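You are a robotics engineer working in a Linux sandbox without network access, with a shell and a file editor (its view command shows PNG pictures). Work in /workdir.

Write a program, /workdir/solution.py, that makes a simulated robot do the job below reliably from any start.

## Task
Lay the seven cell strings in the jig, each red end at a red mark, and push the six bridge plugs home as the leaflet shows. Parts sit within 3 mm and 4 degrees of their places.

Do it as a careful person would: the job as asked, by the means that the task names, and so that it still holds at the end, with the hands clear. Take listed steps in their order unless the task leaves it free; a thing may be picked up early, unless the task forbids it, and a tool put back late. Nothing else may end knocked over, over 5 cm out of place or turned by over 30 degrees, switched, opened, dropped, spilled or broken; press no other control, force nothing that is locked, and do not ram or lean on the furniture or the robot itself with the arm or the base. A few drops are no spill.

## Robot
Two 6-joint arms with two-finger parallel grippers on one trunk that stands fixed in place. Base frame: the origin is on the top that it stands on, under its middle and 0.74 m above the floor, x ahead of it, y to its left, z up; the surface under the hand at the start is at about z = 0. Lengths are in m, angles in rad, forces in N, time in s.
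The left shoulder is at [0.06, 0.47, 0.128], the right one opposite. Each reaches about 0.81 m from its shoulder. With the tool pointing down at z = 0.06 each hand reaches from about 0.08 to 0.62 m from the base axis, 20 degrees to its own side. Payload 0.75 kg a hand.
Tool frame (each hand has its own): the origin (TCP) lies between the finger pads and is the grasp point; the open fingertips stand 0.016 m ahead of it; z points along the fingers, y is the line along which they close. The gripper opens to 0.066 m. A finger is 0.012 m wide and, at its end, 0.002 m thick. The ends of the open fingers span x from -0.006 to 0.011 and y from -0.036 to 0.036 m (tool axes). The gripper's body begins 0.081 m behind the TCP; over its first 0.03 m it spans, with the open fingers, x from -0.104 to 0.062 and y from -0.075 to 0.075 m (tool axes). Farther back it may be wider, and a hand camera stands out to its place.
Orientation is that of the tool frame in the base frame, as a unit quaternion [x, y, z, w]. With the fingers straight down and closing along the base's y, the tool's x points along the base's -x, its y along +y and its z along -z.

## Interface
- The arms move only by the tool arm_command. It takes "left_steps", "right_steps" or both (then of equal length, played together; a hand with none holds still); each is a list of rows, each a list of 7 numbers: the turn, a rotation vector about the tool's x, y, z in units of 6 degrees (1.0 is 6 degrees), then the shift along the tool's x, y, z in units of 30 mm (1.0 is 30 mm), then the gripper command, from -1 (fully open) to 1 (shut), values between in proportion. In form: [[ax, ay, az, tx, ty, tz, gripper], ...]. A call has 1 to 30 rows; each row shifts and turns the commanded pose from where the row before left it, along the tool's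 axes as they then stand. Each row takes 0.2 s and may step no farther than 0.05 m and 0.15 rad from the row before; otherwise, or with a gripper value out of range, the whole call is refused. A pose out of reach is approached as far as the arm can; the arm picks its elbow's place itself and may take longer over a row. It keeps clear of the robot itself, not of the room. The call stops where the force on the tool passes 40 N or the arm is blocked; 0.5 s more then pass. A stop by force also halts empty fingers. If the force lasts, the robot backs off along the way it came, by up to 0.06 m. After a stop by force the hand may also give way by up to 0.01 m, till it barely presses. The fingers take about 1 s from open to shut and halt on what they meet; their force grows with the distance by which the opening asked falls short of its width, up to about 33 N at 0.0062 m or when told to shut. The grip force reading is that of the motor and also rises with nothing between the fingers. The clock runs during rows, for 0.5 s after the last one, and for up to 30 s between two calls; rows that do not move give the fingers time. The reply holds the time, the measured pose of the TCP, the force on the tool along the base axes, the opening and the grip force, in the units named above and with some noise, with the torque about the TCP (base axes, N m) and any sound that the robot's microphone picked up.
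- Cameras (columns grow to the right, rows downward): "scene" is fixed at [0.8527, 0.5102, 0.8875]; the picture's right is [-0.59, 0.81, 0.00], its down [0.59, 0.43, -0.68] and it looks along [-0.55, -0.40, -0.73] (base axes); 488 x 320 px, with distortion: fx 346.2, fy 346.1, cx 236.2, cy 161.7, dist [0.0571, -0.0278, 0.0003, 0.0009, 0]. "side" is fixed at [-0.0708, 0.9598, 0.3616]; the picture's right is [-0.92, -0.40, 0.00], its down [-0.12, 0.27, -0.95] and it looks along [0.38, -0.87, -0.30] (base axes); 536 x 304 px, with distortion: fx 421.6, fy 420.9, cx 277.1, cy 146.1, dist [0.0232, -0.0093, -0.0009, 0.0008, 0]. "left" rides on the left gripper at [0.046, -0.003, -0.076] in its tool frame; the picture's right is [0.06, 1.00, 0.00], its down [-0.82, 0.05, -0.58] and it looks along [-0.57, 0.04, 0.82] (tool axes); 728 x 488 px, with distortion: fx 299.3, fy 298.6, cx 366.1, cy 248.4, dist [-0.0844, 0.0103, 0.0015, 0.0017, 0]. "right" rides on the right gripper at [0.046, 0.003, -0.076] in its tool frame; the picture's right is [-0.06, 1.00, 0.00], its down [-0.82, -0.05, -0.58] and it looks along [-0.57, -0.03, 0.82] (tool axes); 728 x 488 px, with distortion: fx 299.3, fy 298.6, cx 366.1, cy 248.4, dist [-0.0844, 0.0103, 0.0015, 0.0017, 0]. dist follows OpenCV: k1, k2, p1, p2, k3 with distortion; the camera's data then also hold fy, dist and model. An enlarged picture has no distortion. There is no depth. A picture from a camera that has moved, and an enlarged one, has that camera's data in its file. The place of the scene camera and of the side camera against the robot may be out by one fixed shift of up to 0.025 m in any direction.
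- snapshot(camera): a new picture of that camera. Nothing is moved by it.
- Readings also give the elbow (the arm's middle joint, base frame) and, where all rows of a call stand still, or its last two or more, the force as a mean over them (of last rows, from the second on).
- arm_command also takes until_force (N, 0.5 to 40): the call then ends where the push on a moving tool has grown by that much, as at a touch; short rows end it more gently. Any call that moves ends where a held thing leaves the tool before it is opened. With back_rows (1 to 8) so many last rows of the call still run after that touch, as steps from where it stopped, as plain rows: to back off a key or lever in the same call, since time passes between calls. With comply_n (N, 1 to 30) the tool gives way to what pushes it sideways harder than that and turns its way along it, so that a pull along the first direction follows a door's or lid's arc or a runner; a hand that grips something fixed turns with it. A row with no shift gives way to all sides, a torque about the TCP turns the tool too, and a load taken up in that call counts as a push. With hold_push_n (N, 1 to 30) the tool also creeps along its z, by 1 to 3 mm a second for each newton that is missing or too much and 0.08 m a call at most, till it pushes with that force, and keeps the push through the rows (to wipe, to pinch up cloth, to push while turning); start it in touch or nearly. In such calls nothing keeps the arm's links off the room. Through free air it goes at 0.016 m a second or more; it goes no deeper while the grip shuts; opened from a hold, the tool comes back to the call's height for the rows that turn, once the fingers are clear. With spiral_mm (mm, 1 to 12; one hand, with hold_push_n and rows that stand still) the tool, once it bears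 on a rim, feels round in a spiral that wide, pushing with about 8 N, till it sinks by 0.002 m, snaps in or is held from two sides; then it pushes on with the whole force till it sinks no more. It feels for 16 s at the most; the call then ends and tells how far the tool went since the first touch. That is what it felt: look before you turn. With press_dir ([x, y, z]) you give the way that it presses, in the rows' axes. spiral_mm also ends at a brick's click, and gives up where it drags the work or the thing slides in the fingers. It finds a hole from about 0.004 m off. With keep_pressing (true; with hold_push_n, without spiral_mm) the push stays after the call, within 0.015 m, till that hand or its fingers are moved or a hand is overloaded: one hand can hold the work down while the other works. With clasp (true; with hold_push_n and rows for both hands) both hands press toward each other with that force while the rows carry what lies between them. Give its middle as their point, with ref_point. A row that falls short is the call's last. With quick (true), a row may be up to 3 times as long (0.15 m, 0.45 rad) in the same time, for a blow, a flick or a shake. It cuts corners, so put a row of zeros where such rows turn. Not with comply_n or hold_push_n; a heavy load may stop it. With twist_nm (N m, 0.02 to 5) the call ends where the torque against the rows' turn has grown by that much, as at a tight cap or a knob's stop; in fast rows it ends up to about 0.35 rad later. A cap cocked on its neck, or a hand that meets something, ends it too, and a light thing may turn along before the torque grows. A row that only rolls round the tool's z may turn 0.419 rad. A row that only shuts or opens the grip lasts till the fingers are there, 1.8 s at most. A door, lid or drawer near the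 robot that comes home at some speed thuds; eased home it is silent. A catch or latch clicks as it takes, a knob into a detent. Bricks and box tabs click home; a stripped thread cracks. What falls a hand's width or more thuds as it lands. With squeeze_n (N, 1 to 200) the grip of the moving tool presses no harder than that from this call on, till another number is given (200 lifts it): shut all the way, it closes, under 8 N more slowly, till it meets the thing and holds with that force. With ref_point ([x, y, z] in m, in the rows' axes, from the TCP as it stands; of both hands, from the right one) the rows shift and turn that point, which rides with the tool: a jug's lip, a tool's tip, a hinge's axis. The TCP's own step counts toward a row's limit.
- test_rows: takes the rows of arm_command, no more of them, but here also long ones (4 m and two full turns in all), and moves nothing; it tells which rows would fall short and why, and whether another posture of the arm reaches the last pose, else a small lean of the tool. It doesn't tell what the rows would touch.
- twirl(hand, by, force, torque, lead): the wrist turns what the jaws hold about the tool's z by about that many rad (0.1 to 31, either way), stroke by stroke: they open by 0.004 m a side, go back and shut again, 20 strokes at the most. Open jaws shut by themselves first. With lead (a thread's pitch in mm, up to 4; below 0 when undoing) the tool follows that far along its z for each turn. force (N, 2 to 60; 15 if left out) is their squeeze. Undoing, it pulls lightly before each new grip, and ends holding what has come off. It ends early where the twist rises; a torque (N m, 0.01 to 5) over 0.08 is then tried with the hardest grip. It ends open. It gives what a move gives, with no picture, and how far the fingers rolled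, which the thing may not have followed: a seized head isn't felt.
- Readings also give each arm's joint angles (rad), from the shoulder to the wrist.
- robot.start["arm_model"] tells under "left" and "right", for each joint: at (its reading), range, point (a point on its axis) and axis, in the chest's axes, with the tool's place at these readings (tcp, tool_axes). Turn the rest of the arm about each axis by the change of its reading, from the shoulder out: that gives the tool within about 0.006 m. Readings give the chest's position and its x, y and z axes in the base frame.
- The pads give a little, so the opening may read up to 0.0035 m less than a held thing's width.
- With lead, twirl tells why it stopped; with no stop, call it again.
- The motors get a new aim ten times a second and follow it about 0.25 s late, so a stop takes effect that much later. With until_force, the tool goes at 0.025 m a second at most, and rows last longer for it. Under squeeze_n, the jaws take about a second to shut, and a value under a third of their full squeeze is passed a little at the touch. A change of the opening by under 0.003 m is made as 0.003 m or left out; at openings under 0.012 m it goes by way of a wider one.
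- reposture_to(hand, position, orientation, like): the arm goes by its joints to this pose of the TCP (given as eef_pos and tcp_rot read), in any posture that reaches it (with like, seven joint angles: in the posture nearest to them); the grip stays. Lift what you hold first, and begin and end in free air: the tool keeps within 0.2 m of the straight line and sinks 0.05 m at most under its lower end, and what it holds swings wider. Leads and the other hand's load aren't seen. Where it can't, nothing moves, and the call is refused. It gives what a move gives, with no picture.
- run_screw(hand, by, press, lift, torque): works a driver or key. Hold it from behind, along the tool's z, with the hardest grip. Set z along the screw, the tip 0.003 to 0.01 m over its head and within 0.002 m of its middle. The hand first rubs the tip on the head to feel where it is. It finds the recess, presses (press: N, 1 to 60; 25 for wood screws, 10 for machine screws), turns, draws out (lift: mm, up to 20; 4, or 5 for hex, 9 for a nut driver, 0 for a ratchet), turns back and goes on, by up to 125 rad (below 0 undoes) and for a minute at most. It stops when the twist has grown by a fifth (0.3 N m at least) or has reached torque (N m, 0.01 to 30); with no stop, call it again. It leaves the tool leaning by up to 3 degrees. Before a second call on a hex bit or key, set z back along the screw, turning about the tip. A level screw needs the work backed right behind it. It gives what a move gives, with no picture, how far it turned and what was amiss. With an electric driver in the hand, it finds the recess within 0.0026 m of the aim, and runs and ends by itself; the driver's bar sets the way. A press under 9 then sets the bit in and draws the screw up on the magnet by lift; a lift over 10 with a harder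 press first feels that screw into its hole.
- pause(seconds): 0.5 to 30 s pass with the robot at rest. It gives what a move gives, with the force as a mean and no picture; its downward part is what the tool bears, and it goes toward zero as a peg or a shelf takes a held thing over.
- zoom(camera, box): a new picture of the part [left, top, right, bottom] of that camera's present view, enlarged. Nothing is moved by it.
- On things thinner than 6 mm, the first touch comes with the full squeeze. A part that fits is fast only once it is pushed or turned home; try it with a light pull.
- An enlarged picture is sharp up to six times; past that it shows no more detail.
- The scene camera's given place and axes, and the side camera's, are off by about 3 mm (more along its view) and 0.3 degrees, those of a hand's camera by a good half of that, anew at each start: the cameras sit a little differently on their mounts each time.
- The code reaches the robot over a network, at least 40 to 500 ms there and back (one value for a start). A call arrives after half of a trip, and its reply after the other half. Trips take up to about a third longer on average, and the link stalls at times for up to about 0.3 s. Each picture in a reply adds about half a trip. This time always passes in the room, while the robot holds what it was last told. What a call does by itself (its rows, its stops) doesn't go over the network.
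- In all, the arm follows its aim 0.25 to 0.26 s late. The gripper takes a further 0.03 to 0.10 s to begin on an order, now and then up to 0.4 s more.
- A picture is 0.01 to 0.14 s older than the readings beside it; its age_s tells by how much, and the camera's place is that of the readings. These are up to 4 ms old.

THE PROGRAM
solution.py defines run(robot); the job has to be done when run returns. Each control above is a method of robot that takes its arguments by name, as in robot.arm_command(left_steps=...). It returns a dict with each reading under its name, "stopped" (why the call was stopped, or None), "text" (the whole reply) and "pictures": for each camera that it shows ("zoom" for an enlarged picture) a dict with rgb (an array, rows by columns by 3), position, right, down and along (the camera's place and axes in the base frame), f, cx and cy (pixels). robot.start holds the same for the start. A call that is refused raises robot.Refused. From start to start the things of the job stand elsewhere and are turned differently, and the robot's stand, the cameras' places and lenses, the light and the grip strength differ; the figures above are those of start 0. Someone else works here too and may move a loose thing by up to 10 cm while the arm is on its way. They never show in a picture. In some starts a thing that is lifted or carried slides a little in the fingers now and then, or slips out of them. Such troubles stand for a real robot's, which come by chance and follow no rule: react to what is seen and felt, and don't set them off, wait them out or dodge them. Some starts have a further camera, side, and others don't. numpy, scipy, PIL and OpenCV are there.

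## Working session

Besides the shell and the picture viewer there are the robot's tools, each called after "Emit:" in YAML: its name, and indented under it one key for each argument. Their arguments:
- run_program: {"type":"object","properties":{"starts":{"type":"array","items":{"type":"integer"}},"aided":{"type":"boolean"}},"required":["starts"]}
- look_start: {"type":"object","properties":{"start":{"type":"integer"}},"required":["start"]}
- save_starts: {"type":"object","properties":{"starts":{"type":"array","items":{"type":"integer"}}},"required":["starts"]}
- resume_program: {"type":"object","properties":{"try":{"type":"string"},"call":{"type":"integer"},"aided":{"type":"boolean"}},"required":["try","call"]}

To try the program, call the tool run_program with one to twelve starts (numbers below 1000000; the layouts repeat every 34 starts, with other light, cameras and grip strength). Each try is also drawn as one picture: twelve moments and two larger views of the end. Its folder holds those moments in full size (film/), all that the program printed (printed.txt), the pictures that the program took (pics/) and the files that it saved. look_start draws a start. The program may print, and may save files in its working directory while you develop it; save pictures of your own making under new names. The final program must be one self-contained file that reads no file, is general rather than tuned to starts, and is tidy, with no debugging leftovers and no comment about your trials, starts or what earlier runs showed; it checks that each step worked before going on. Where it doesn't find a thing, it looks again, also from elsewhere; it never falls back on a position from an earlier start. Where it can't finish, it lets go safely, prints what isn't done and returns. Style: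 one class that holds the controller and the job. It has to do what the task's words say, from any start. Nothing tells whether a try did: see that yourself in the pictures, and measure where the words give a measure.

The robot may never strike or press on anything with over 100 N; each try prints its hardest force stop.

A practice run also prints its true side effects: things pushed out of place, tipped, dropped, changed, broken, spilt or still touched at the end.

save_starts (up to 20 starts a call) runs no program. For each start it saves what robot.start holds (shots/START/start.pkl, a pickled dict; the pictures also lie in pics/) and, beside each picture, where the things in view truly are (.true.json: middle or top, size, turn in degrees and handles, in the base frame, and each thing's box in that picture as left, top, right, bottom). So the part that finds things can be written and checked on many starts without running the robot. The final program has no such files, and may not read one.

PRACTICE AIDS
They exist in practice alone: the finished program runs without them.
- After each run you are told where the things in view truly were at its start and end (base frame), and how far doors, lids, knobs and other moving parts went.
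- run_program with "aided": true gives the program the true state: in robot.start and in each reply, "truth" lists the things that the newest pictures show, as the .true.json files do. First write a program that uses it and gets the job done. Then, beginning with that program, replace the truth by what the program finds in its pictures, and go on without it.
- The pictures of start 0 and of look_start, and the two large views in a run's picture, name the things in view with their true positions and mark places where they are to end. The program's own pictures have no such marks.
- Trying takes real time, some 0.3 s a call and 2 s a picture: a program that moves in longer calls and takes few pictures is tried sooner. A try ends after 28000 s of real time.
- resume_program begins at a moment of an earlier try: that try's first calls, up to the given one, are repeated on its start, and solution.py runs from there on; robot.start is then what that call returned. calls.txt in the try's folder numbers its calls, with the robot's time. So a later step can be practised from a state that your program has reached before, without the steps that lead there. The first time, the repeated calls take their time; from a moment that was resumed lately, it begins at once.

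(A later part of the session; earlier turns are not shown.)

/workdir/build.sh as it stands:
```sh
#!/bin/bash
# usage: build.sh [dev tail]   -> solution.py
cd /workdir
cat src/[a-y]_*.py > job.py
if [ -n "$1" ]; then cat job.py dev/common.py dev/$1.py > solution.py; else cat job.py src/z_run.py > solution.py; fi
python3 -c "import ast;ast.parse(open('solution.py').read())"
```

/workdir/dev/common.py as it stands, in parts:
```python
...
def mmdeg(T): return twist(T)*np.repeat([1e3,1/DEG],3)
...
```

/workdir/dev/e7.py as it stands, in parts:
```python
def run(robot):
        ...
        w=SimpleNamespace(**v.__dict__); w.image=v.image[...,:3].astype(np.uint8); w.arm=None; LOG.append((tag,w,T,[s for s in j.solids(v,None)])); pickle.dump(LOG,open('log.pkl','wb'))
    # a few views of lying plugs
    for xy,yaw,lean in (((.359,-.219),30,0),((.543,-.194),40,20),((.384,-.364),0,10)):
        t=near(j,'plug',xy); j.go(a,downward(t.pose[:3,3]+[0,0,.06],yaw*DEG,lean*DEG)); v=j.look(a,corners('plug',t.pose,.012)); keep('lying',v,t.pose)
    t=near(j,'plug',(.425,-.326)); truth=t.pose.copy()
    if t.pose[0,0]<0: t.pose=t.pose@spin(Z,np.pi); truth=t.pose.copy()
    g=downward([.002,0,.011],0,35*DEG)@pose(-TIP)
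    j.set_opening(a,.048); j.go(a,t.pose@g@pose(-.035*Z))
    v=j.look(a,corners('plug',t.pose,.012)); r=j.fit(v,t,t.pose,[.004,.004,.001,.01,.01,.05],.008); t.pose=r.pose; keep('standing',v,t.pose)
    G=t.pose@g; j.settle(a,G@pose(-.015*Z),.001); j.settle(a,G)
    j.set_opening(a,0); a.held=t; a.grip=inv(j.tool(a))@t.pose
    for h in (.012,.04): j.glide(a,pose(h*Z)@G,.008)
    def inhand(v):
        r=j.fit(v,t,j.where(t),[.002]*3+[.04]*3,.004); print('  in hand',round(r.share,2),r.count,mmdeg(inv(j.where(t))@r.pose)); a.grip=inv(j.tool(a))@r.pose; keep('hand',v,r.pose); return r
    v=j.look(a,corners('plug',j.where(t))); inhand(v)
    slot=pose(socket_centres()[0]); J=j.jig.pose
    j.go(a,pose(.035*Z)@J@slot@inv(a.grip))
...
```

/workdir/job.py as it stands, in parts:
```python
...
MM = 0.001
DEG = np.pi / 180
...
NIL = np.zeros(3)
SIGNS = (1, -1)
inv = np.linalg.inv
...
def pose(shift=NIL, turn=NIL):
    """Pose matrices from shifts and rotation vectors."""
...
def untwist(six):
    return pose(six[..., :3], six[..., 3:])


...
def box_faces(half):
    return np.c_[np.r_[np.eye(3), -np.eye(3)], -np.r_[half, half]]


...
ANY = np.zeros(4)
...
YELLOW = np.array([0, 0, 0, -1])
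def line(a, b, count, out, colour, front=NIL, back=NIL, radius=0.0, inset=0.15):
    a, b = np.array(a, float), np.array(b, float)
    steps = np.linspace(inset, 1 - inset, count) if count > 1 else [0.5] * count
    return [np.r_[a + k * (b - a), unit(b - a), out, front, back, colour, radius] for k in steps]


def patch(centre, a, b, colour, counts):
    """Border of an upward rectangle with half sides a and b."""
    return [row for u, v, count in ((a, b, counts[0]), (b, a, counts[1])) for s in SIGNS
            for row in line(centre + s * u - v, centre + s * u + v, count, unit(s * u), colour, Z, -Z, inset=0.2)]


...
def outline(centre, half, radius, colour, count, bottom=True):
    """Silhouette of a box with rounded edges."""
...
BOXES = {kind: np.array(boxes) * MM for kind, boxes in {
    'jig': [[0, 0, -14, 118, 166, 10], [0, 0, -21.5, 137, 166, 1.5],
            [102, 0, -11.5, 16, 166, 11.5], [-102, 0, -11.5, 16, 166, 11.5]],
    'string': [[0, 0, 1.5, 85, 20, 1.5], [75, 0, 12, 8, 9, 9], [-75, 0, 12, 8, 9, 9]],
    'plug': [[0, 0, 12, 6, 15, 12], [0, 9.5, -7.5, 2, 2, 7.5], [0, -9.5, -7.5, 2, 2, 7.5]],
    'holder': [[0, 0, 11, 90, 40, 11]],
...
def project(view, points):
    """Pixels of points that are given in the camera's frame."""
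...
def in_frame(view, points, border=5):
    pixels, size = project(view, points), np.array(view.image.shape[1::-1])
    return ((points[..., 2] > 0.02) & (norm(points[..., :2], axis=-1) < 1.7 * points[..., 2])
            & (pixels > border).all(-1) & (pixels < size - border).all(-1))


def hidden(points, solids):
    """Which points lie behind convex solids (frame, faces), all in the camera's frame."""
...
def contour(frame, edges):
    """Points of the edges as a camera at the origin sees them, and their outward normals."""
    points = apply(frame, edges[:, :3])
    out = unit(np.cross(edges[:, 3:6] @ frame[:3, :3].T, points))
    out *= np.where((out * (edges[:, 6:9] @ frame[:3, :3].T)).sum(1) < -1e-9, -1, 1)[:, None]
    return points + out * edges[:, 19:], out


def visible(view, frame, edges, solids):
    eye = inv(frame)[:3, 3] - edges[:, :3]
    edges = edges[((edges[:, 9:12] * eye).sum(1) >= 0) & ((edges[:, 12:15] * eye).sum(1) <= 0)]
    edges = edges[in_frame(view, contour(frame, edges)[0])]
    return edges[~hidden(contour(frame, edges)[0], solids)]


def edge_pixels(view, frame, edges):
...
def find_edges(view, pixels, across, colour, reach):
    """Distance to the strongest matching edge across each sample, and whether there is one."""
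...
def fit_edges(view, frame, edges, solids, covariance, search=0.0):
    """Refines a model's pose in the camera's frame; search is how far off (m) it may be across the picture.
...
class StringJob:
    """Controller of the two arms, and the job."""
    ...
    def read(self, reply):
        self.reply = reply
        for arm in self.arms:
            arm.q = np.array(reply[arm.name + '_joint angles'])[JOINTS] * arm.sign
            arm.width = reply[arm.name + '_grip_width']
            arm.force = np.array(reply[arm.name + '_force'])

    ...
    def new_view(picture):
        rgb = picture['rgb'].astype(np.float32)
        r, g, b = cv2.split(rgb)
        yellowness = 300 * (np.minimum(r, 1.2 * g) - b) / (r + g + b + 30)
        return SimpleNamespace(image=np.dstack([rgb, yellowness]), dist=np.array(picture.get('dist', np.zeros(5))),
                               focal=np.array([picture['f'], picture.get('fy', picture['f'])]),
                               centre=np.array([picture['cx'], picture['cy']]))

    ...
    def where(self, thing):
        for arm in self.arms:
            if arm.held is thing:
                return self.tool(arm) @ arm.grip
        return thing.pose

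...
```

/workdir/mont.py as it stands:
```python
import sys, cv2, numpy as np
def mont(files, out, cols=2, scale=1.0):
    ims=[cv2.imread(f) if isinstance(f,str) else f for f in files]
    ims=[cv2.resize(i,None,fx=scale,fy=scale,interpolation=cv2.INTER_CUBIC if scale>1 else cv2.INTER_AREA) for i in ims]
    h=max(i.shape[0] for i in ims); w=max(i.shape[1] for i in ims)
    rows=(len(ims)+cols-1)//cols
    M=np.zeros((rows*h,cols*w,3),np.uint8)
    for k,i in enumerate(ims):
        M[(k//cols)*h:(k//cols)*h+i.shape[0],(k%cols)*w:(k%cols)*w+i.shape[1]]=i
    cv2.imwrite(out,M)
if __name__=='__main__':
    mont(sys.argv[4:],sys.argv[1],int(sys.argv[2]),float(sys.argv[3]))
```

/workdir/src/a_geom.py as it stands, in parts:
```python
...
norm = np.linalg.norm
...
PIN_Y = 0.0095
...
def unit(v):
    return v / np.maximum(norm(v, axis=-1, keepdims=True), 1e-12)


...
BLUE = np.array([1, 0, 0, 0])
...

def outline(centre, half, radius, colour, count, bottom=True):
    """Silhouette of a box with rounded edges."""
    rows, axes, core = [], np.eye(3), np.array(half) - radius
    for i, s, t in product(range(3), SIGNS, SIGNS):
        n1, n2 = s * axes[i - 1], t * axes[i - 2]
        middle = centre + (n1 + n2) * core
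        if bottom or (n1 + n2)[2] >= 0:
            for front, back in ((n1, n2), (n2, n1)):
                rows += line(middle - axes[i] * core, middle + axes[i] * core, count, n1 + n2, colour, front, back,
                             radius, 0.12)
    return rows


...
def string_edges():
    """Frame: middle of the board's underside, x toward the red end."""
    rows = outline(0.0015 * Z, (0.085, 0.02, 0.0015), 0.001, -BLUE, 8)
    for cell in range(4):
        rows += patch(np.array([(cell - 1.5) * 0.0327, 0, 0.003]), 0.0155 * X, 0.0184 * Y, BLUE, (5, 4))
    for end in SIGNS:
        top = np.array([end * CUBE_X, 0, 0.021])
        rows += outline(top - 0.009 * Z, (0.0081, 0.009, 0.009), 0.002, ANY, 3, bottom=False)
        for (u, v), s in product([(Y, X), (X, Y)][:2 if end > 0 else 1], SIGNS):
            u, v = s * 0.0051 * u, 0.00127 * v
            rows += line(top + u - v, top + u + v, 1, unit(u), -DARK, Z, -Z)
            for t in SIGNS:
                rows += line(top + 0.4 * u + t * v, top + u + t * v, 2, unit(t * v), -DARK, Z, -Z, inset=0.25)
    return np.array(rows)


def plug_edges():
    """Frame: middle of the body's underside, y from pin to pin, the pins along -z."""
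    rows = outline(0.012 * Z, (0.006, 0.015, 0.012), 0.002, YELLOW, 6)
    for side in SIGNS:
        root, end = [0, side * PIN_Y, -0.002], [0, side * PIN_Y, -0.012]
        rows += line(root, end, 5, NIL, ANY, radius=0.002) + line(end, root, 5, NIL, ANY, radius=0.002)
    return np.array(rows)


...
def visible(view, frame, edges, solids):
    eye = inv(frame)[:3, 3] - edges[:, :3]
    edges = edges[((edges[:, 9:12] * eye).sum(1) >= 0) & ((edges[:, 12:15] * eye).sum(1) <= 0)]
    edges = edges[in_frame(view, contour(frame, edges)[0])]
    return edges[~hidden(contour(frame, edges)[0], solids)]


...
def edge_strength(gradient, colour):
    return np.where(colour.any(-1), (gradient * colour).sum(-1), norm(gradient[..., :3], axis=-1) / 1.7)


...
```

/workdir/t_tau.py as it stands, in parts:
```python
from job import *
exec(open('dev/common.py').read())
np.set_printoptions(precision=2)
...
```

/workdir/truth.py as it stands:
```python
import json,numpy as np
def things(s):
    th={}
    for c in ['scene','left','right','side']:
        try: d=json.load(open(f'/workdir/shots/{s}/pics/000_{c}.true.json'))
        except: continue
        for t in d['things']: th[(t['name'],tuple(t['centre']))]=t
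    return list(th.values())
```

View /workdir/v/a.png

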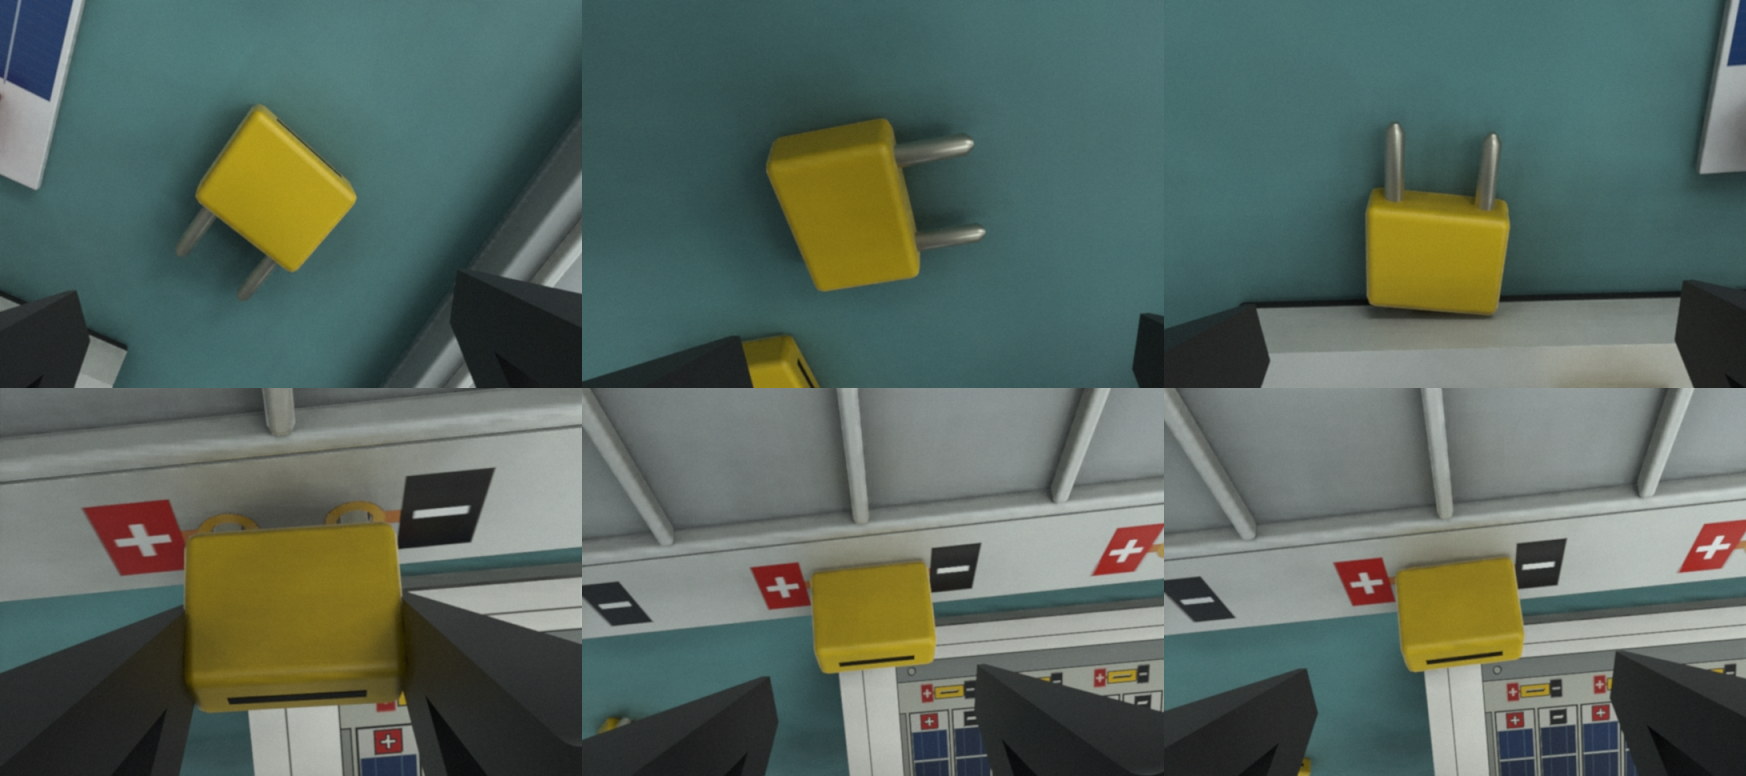

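```bash
cd /workdir && cat > t_plug.py <<'EOF'
from job import *
exec(open('dev/common.py').read())
from mont import mont
L=pickle.load(open('runs/015_start0/log.pkl','rb'))+pickle.load(open('runs/014_start0/log.pkl','rb'))
par=dict(hx=6,hy=15,hz=12,r=1.8,sl=10,sw=1.5,pr=2,pl=15,py=9.5)
def model(d):
    g=SimpleNamespace(**{k:v*MM for k,v in d.items()})
    rows=outline(g.hz*Z,(g.hx,g.hy,g.hz),g.r,YELLOW,9)+patch(2*g.hz*Z,g.sw*X,g.sl*Y,-YELLOW*0+np.array([1,0,0,0]),(8,1))
    for side in SIGNS:
        root,end,tip=(np.array([0,side*g.py,-z]) for z in (.001,.0125,g.pl-.0007))
        rows+=line(root,end,6,NIL,ANY,radius=g.pr,inset=.1)+line(end,root,6,NIL,ANY,radius=g.pr,inset=.1)
        for u in (X,Y): rows+=line(tip-u*MM,tip+u*MM,1,-Z,ANY,radius=.0007)
    return np.c_[np.array(rows),np.arange(len(rows))]
def sol(v,F,tag):
    s=v.fingers+[(F@pose(b[:3]),box_faces(b[3:]-.0008)) for b in BOXES['plug']]
    if tag in('standing','seated'): s.append((F@pose([0,0,-.0102]),box_faces(np.array([.02,.03,.01]))))
    return s
views=[]
for tag,v,T,k in L:
    v.image=StringJob.new_view(dict(rgb=v.image,f=1,cx=0,cy=0)).image
    F=inv(v.pose)@T; C=np.diag(np.repeat([.005,.08],3)**2); M=model(par)[:,:20]
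    r=fit_edges(v,F,M,sol(v,F,tag),C,.012); r=fit_edges(v,r.frame,M,sol(v,r.frame,tag),C,0); print(tag,r.share,r.count,mmdeg(inv(F)@r.frame)); views.append([r.frame,v,tag])
for it in range(6):
    M=model(par); OB=[]
    for k,(F,v,tag) in enumerate(views):
        e=M[:,:20]; eye=inv(F)[:3,3]-e[:,:3]; P=contour(F,e)[0]
        ok=((e[:,9:12]*eye).sum(1)>=0)&((e[:,12:15]*eye).sum(1)<=0)&in_frame(v,P)&~hidden(P,sol(v,F,tag)); idx=np.flatnonzero(ok)
        _,px,ac=edge_pixels(v,F,e[idx]); off,f=find_edges(v,px,ac,e[idx,15:19],[6,5,4,3,3,3,3][it]); OB.append((k,v,idx[f],(px+off[:,None]*ac)[f],ac[f]))
    names=list(par)
    def fun(x):
        M=model({k:par[k]+d for k,d in zip(names,x)})[:,:20]; n=len(names)
        return np.concatenate([((project(v,contour(views[k][0]@untwist(x[n+6*k:n+6*k+6]*MM),M[i])[0])-u)*ac).sum(1) for k,v,i,u,ac in OB]+[x[:n]*.1,[(par['py']+x[n-1]-9.5)*50]])
    r=least_squares(fun,np.zeros(len(names)+6*len(views)),loss='cauchy',f_scale=[2,1.5,1,.5,.5,.5,.5][it],max_nfev=12); x=r.x; n=len(names)
    par={k:par[k]+d for k,d in zip(names,x)}
    for k in range(len(views)): views[k][0]=views[k][0]@untwist(x[n+6*k:n+6*k+6]*MM)
print(np.median(abs(r.fun)),{k:round(float(v),2) for k,v in par.items()})
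M=model(par)[:,:20]; ims=[]
for F,v,tag in views:
    r=fit_edges(v,F,M,sol(v,F,tag),np.diag(np.repeat([.005,.08],3)**2)); W=v.pose@r.frame; print(tag,round(r.share,2),r.count,mmdeg(inv(F)@r.frame),W[:3,3]*1e3,W[2,:3]/DEG)
    im=v.image[...,:3].astype(np.uint8).copy(); e=visible(v,r.frame,M,sol(v,F,tag)); _,px,ac=edge_pixels(v,r.frame,e); off,f=find_edges(v,px,ac,e[:,15:19],3)
    for u,o in zip(px,f&(abs(off)<1.5)): cv2.circle(im,tuple(np.round(u*16).astype(int)),24,(0,255,0) if o else (255,0,255),-1,cv2.LINE_AA,4)
    ims.append(im[60:460,160:560,::-1].copy())
mont([ims[i] for i in (0,1,2,3,4,5,6,8)],'v/a.png',4,1)
EOF
python3 t_plug.py
```

```text
lying 0.73 73 [-1.78 -3.42 -3.08 -0.85 -1.5  -4.04]
lying 0.8717948717948718 68 [-0.97  1.86  4.76 -0.21 -0.06 -0.84]
lying 0.85 68 [-1.56  3.67  3.31 -0.02 -1.67 -0.93]
standing 0.875 63 [ 3.29 -0.75 -1.91 -0.39 -0.05 -0.13]
hand 0.9242424242424242 61 [ 1.38  0.01 -0.93 -0.26  3.52 -0.83]
hand 0.9117647058823529 62 [ 0.31  0.   -0.47 -0.03  3.43  0.19]
hand 0.6818181818181818 45 [ 0.04  0.02 -0.49  0.24  5.27  0.28]
hand 0.5857142857142857 41 [-2.22 -0.73  0.93 -2.13  9.05 -0.11]
seated 0.8472222222222222 61 [-0.66 -0.1  -0.26 -0.35  5.21 -0.17]
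seated 0.875 63 [-0.11 -0.18 -0.38 -0.61  3.94 -0.17]
lying 0.78 78 [-2.26 -3.01 -3.17 -0.8  -1.71 -3.99]
lying 0.8701298701298701 67 [-1.4   1.45  4.73 -0.07 -0.03 -0.77]
lying 0.8125 65 [-1.64  3.57  3.53 -0.01 -1.37 -0.55]
standing 0.875 63 [ 3.45 -0.75 -2.   -0.34  0.08 -0.01]
hand 0.921875 59 [ 0.55 -0.02 -0.52 -0.03  2.4   0.2 ]
hand 0.9692307692307692 63 [ 0.3   0.02 -0.42 -0.02  2.83  0.23]
hand 0.6461538461538462 42 [ 0.36  0.07 -0.44  0.35  2.95  0.41]
hand 0.8571428571428571 54 [ 0.39  0.02 -0.32 -0.13  2.06 -0.  ]
hand 0.6923076923076923 45 [ 0.29  0.08 -0.41  0.34  2.93  0.3 ]
hand 0.9848484848484849 65 [ 0.59 -0.02 -0.45  0.04  1.26 -0.27]
0.20489079008849023 {'hx': 5.78, 'hy': 15.01, 'hz': 12.1, 'r': 2.32, 'sl': 9.64, 'sw': 1.23, 'pr': 1.94, 'pl': 14.78, 'py': 9.5}
lying 0.65 65 [-0.23 -0.21  0.05  0.46  1.96  5.99] [ 365.43 -224.41    6.51] [57.24  2.45 -0.65]
lying 0.79 65 [-0.09 -0.03  0.03  0.16 -0.1  -0.39] [ 541.48 -195.7     5.55] [57.28 -1.01  0.99]
lying 0.82 66 [-0.03 -0.02  0.01 -0.17  0.04 -0.23] [ 381.79 -367.35    5.15] [57.28  0.86 -1.11]
standing 1.0 72 [-0.01  0.02  0.01  0.06 -0.11  0.08] [ 428.25 -329.9    20.96] [-1.4  -0.14 57.28]
hand 0.97 64 [-0.02  0.01  0.01 -0.04 -0.03 -0.11] [ 427.08 -332.46   60.45] [-1.88 -0.58 57.26]
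hand 0.98 65 [-0.04  0.01  0.03  0.01 -0.07 -0.03] [418.29 -69.    41.44] [-1.68 -0.11 57.27]
hand 0.71 46 [ 0.    0.01  0.01  0.02 -0.06  0.15] [417.04 -69.49  26.63] [ 0.62  2.36 57.24]
hand 0.67 43 [ 0.05  0.    0.04 -0.01 -0.48  0.11] [418.04 -68.77  22.27] [-2.03  0.39 57.26]
seated 0.99 71 [ 0.01 -0.03 -0.   -0.08 -0.03 -0.17] [418.07 -68.82  22.53] [-1.49  0.38 57.28]
seated 0.99 71 [-0.04 -0.06  0.04 -0.14 -0.11 -0.31] [417.95 -68.64  22.73] [-1.48 -1.23 57.26]
lying 0.77 75 [-1.06  0.33 -0.11 -0.03 -0.13 -3.62] [ 365.96 -223.55    4.34] [57.14  4.02 -1.04]
lying 0.83 68 [-0.46 -0.06  0.09  0.41  0.67 -0.14] [ 541.75 -195.4     5.21] [57.28 -1.25  0.19]
lying 0.82 66 [-0.01 -0.01  0.01 -0.1   0.   -0.15] [ 381.99 -367.3     5.11] [57.29  0.46 -0.87]
standing 1.0 72 [-0.01  0.02  0.02  0.06 -0.09  0.09] [ 428.5  -329.59   20.9 ] [-1.45 -0.14 57.28]
hand 0.98 61 [-0.   -0.    0.    0.    0.    0.02] [ 428.4 -329.5   60.3] [-1.71 -0.61 57.27]
hand 0.97 62 [-0.04  0.01 -0.02  0.04  0.29  0.09] [416.98 -68.73  41.02] [-0.96 -0.11 57.29]
hand 0.69 43 [-0.01  0.01  0.02  0.05 -0.06  0.12] [417.27 -68.56  27.08] [-0.18 -1.2  57.28]
hand 0.98 61 [-0.01  0.02  0.01  0.08 -0.07  0.21] [417.15 -71.42  39.58] [-0.62  0.18 57.29]
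hand 0.76 47 [-0.01  0.01  0.01  0.03 -0.04  0.09] [417.04 -68.88  27.84] [ 0.58  0.4  57.29]
hand 0.98 62 [-0.06  0.03  0.04  0.14 -0.05  0.23] [418.35 -68.77  50.43] [-0.35  0.56 57.29]
```

View /workdir/v/a.png

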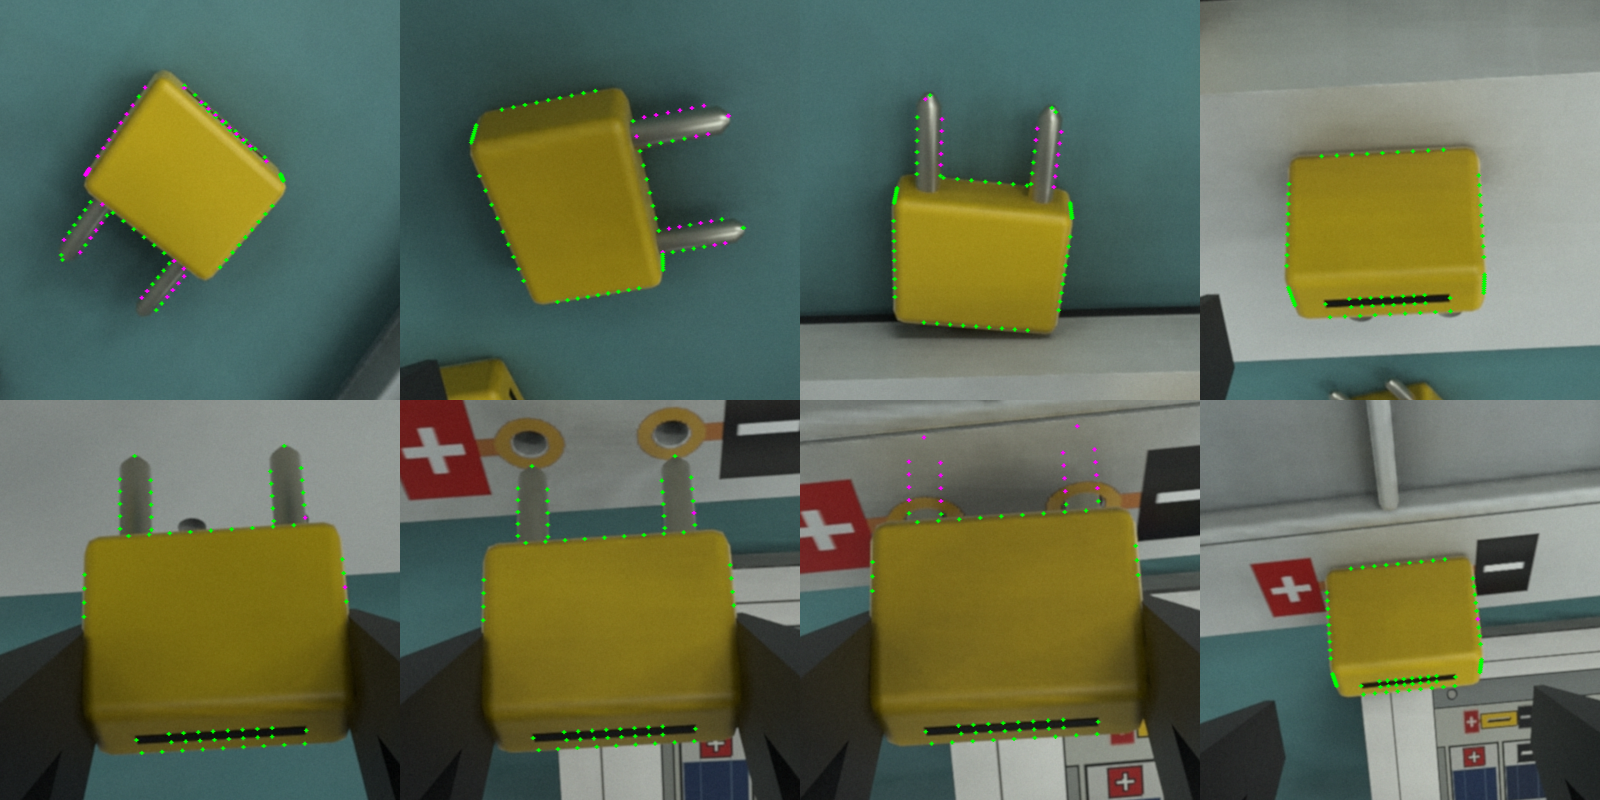

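```bash
cd /workdir && python3 - <<'EOF'
import re
s=open('src/a_geom.py').read()
s=s.replace('''def outline(centre, half, radius, colour, count, bottom=True):
    """Silhouette of a box with rounded edges."""''','''def outline(centre, half, radius, colour, counts, bottom=True):
    """Silhouette of a box with rounded edges; counts are the samples on an edge along each axis."""''')
s=s.replace("middle + axes[i] * core, count, n1 + n2, colour, front, back,\n                             radius, 0.12)","middle + axes[i] * core, counts[i], n1 + n2, colour, front,\n                             back, radius, 0.12)")
s=s.replace("0.001, -BLUE, 8)","0.001, -BLUE, (10, 7, 0))").replace("0.002, ANY, 3, bottom=False)","0.002, ANY, (3, 3, 3), bottom=False)")
s=s.replace('''    rows = outline(0.012 * Z, (0.006, 0.015, 0.012), 0.002, YELLOW, 6)
    for side in SIGNS:
        root, end = [0, side * PIN_Y, -0.002], [0, side * PIN_Y, -0.012]
        rows += line(root, end, 5, NIL, ANY, radius=0.002) + line(end, root, 5, NIL, ANY, radius=0.002)
''','''    rows = outline(0.012 * Z, (0.00585, 0.015, 0.0121), 0.0022, YELLOW, (4, 11, 9))
    rows += patch(0.0242 * Z, 0.00125 * X, 0.00965 * Y, BLUE, (6, 1))
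    for side in SIGNS:
        root, end, tip = (np.array([0, side * PIN_Y, -depth]) for depth in (0.001, 0.0125, 0.0141))
        rows += line(root, end, 5, NIL, ANY, radius=0.00195) + line(end, root, 5, NIL, ANY, radius=0.00195)
        for u in (X, Y):
            rows += line(tip - u * MM, tip + u * MM, 1, -Z, ANY, radius=0.0007)
''')
s=s.replace('''    edges = edges[((edges[:, 9:12] * eye).sum(1) >= 0) & ((edges[:, 12:15] * eye).sum(1) <= 0)]
''','''    edges = edges[((edges[:, 9:12] * eye).sum(1) >= 0) & ((edges[:, 12:15] * eye).sum(1) <= 0)
                  & (abs((edges[:, 3:6] * unit(eye)).sum(1)) < 0.93)]
''')
s=s.replace('''    return np.where(colour.any(-1), (gradient * colour).sum(-1), norm(gradient[..., :3], axis=-1) / 1.7)''','''    """The rise of the weighted channels; with no weights, any change, of hue more than of brightness."""
    change = 1.3 * gradient[..., :3] - 0.9 * gradient[..., :3].mean(-1, keepdims=True)
    return np.where(colour.any(-1), (gradient * colour).sum(-1), norm(change, axis=-1))''')
open('src/a_geom.py','w').write(s)
EOF
./build.sh e7; python3 t_plug.py | tail -21 | cut -c1-120; python3 - <<'EOF'
import sys; sys.path.insert(0,'/workdir')
from truth import things
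import numpy as np, collections
D=collections.defaultdict(list)
for s in range(34):
    T=things(s); c=collections.Counter(t['name'] for t in T)
    if c['short cell string']!=7 or c['bridge plug']!=6: print(s,dict(c))
    for t in T: D[t['name']+('L' if t['centre'][1]>0 else 'R')].append([*t['centre'],t['yaw'],t['tilt']])
np.set_printoptions(precision=3,suppress=True)
for k,v in D.items(): print(k,len(v),np.min(v,0),np.max(v,0))
print(things(0)[0]); print(sorted(round(t['tilt']) for s in range(34) for t in things(s) if t['name']=='bridge plug'))
EOF
ls *.pkl; head -c 1200 m6.py
```

```text
short cell stringL 136 [   0.145    0.152    0.011 -175.       0.   ] [  0.494   0.498   0.011 173.      0.   ]
short cell stringR 102 [   0.202   -0.562    0.011 -179.       0.   ] [  0.397  -0.203   0.011 173.      0.   ]
bridge plugR 204 [   0.347   -0.557    0.006 -175.       0.   ] [  0.703  -0.106   0.027 178.     97.   ]
leafletL 34 [  0.52    0.024   0.133 -93.      0.   ] [  0.637   0.217   0.133 -84.      0.   ]
bridge plug holderR 34 [  0.445  -0.394   0.011 -94.      0.   ] [  0.502  -0.295   0.011 -59.      0.   ]
{'name': 'short cell string', 'centre': [0.404, 0.492, 0.011], 'size': [0.04, 0.17, 0.021], 'yaw': 143.0, 'tilt': 0, 'foot_top_z': [0.0, 0.021], 'box': [78, 223, 191, 269]}
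[0, 0, 0, 0, 0, 0, 0, 0, 0, 0, 0, 0, 0, 0, 0, 0, 0, 0, 0, 0, 0, 0, 0, 0, 0, 0, 0, 0, 0, 0, 0, 0, 0, 0, 0, 0, 0, 0, 0, 0, 0, 0, 0, 0, 0, 0, 0, 0, 0, 0, 0, 0, 0, 0, 0, 0, 0, 0, 0, 0, 7, 90, 90, 90, 90, 90, 90, 90, 90, 90, 90, 90, 90, 90, 90, 90, 90, 90, 90, 90, 90, 90, 90, 90, 90, 90, 90, 90, 90, 90, 90, 90, 90, 90, 90, 90, 90, 90, 90, 90, 90, 90, 90, 90, 90, 90, 90, 90, 90, 90, 90, 90, 90, 90, 90, 90, 90, 90, 90, 90, 90, 90, 90, 90, 90, 90, 90, 90, 90, 90, 90, 90, 90, 90, 90, 90, 90, 90, 90, 90, 90, 90, 90, 90, 90, 90, 90, 90, 90, 90, 90, 90, 90, 90, 90, 90, 90, 90, 90, 90, 90, 90, 90, 90, 90, 90, 90, 90, 90, 90, 90, 90, 90, 90, 90, 90, 90, 90, 90, 90, 90, 90, 90, 90, 90, 90, 90, 90, 90, 90, 90, 90, 90, 90, 90, 90, 90, 90, 90, 90, 90, 90, 90, 97]
ba.pkl
jigfit.pkl
from ed import *
from mont import mont
from m3 import Kin,JI,S,log6
np.set_printoptions(precision=2, suppress=True, linewidth=170)
LUM=np.ones(3)/3
def model(a,w):
    a=a*1e-3; o=[]
    for s in(1,-1):
        m=np.array([1,s,1]); A=np.array([.009,w/2,.016]); B=A+[-a[0],0,0]; A2=A+[0,a[1],0]
        o+=edge(A*m,B*m,5,[0,-s,.3],O,O,LUM,inset=.2)
        o+=edge(B*m,(B+[-a[2],a[3],-.03])*m,10,[-.3,-s,0],O,O,LUM,inset=.1)
        o+=edge(A2*m,(A2+[a[4],a[5],-.03])*m,10,[1,0,.3],O,O,LUM,inset=.1)
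    return np.array(o)
def given(d,h):
    m=d['arm_model'][h]; K=Kin(d,h); return inv(K.T0)@campose(d['pictures'][h])
L=pickle.load(open('runs/006_start0/log.pkl','rb'))[-6:-1]
G=inv(given(S,'right')); ws=[l['read']['right_grip_width'] for l in L]; print(ws)
a=np.array([10,2,5,0,9,9.]); t=np.zeros(3)
for rad in(12,9,6,4,3,2):
    ob=[measure(l['pic'],G@se3(np.r_[0,0,0,t*1e-3]),model(a,w),rad) for l,w in zip(L,ws)]
    r=least_squares(lambda x:np.concatenate([resid(l['pic'],G@se3(np.r_[0,0,0,x[6:]*1e-3]),model(x[:6],w),o) for l,w,o in zip(L,ws,ob)]+[(x-np.r_[10,2,5,0,9,9,0,0,0])*.1]),np.r_[a,t],loss='cauchy',f_scale=rad/4); a,t=r.x[:6],r.x[6:]
print(a,t,np.median(abs(r.fun)))
ims=[]
for l,w,oTraceback (most recent call last):
  File "/workdir/t_plug.py", line 21, in <module>
    F=inv(v.pose)@T; C=np.diag(np.repeat([.005,.08],3)**2); M=model(par)[:,:20]
                                                              ~~~~~^^^^^
  File "/workdir/t_plug.py", line 8, in model
    rows=outline(g.hz*Z,(g.hx,g.hy,g.hz),g.r,YELLOW,9)+patch(2*g.hz*Z,g.sw*X,g.sl*Y,-YELLOW*0+np.array([1,0,0,0]),(8,1))
         ~~~~~~~^^^^^^^^^^^^^^^^^^^^^^^^^^^^^^^^^^^^^^
  File "/workdir/job.py", line 176, in outline
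    rows += line(middle - axes[i] * core, middle + axes[i] * core, counts[i], n1 + n2, colour, front,
                                                                   ~~~~~~^^^
TypeError: 'int' object is not subscriptable
```

```bash
cd /workdir && cat t_wall.py | head -20; python3 - <<'EOF'
import json,cv2,glob,numpy as np
# colour statistics of table / holder / plug over starts, from the hand cameras
import sys; sys.path.insert(0,'.')
for s in range(0,34,3):
    out=[]
    for c in ('left','right'):
        im=cv2.imread(f'shots/{s}/pics/000_{c}.png')[...,::-1].astype(float); im=cv2.blur(im,(3,3))[:200].reshape(-1,3); r,g,b=im.T; S=im.sum(1)+30
        t=(g-r)/S>.05; t&=(b-g)/S<.04
        w=(abs(g-r)/S<.03)&(abs(b-g)/S<.04)&(S>250)
        y=(np.minimum(r,1.2*g)-b)/S>.2
        out.append(f"teal {t.mean():.2f} {np.median(im[t],0)} gr {np.percentile(((g-r)/S)[t],[5,50]).round(2)} bg {np.percentile(((b-g)/S)[t],[5,95]).round(2)} white {np.percentile(im[w],70,axis=0).round()} y {np.median(im[y],0).round() if y.sum()>50 else ''}")
    print(s,out[s%2])
EOF
```

```text
from job import *
exec(open('dev/common.py').read())
from truth import things
from mont import mont
def teal(im):
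    r,g,b=cv2.split(im)[:3]; return ((g-r)/(r+g+b+30)>.06)&(g>b*.9)
ims=[]
xs=np.arange(-.3,.95,.002); ys=np.arange(-.85,.85,.002)
G=np.stack(np.meshgrid(xs,ys,[0.],indexing='ij'),-1)[:,:,0]
for s in range(34):
    P=pickle.load(open(f'shots/{s}/start.pkl','rb'))['pictures']; out=[]
    for c in('scene',):
        v=StringJob.new_view(P[c]); v.pose=camera_pose(P[c]); Pc=apply(inv(v.pose),G)
        im=sample(v.image,project(v,Pc)); m=teal(im)&in_frame(v,Pc,1); m=ndimage.binary_opening(m,iterations=3)
        l,n=ndimage.label(m); sz=np.bincount(l.ravel()); sz[0]=0; m=np.isin(l,np.flatnonzero(sz>2500))
        # right edge
        e=np.array([(xs[i],ys[np.argmax(m[i])]) for i in range(len(xs)) if m[i].any() and .15<xs[i]<.6])
        best=None
        for a in np.radians(np.arange(-10,10.1,.5)):
            d=e[:,1]-np.tan(a)*(e[:,0]-.06)
0 teal 0.33 [ 82.44444444 113.77777778 108.11111111] gr [0.08 0.09] bg [-0.02 -0.01] white [142. 144. 137.] y [170. 144.  30.]
3 teal 0.49 [ 78.77777778 107.22222222 101.11111111] gr [0.07 0.09] bg [-0.02 -0.02] white [150. 145. 137.] y [161. 131.  33.]
6 teal 0.39 [ 91.66666667 134.22222222 126.44444444] gr [0.08 0.11] bg [-0.02 -0.02] white [155. 162. 154.] y [185. 161.  34.]
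9 teal 0.50 [ 79.44444444 113.88888889 111.22222222] gr [0.08 0.1 ] bg [-0.01 -0.01] white [148. 152. 149.] y [175. 148.  37.]
12 teal 0.33 [ 82.83333333 115.         115.44444444] gr [0.08 0.09] bg [-0.  0.] white [143. 145. 144.] y [178. 149.  33.]
15 teal 0.37 [ 69.         101.88888889 105.88888889] gr [0.08 0.11] bg [0.01 0.02] white [141. 147. 152.] y [170. 146.  36.]
18 teal 0.36 [ 77.55555556 106.11111111 106.66666667] gr [0.08 0.09] bg [-0.    0.01] white [127. 131. 130.] y 
21 teal 0.39 [ 68.         100.22222222  99.88888889] gr [0.09 0.11] bg [-0.  0.] white [132. 138. 139.] y [157. 135.  32.]
24 teal 0.28 [ 83.66666667 120.11111111 121.44444444] gr [0.07 0.1 ] bg [0.   0.01] white [151. 158. 159.] y 
27 teal 0.47 [72.33333333 98.11111111 92.55555556] gr [0.07 0.09] bg [-0.02 -0.02] white [155. 148. 137.] y [170. 137.  37.]
30 teal 0.34 [ 78.88888889 105.11111111 101.44444444] gr [0.07 0.08] bg [-0.02 -0.01] white [134. 130. 124.] y [144. 115.  33.]
33 teal 0.43 [ 76.88888889 109.66666667 107.44444444] gr [0.09 0.1 ] bg [-0.01 -0.  ] white [152. 154. 151.] y [185. 154.  36.]
```

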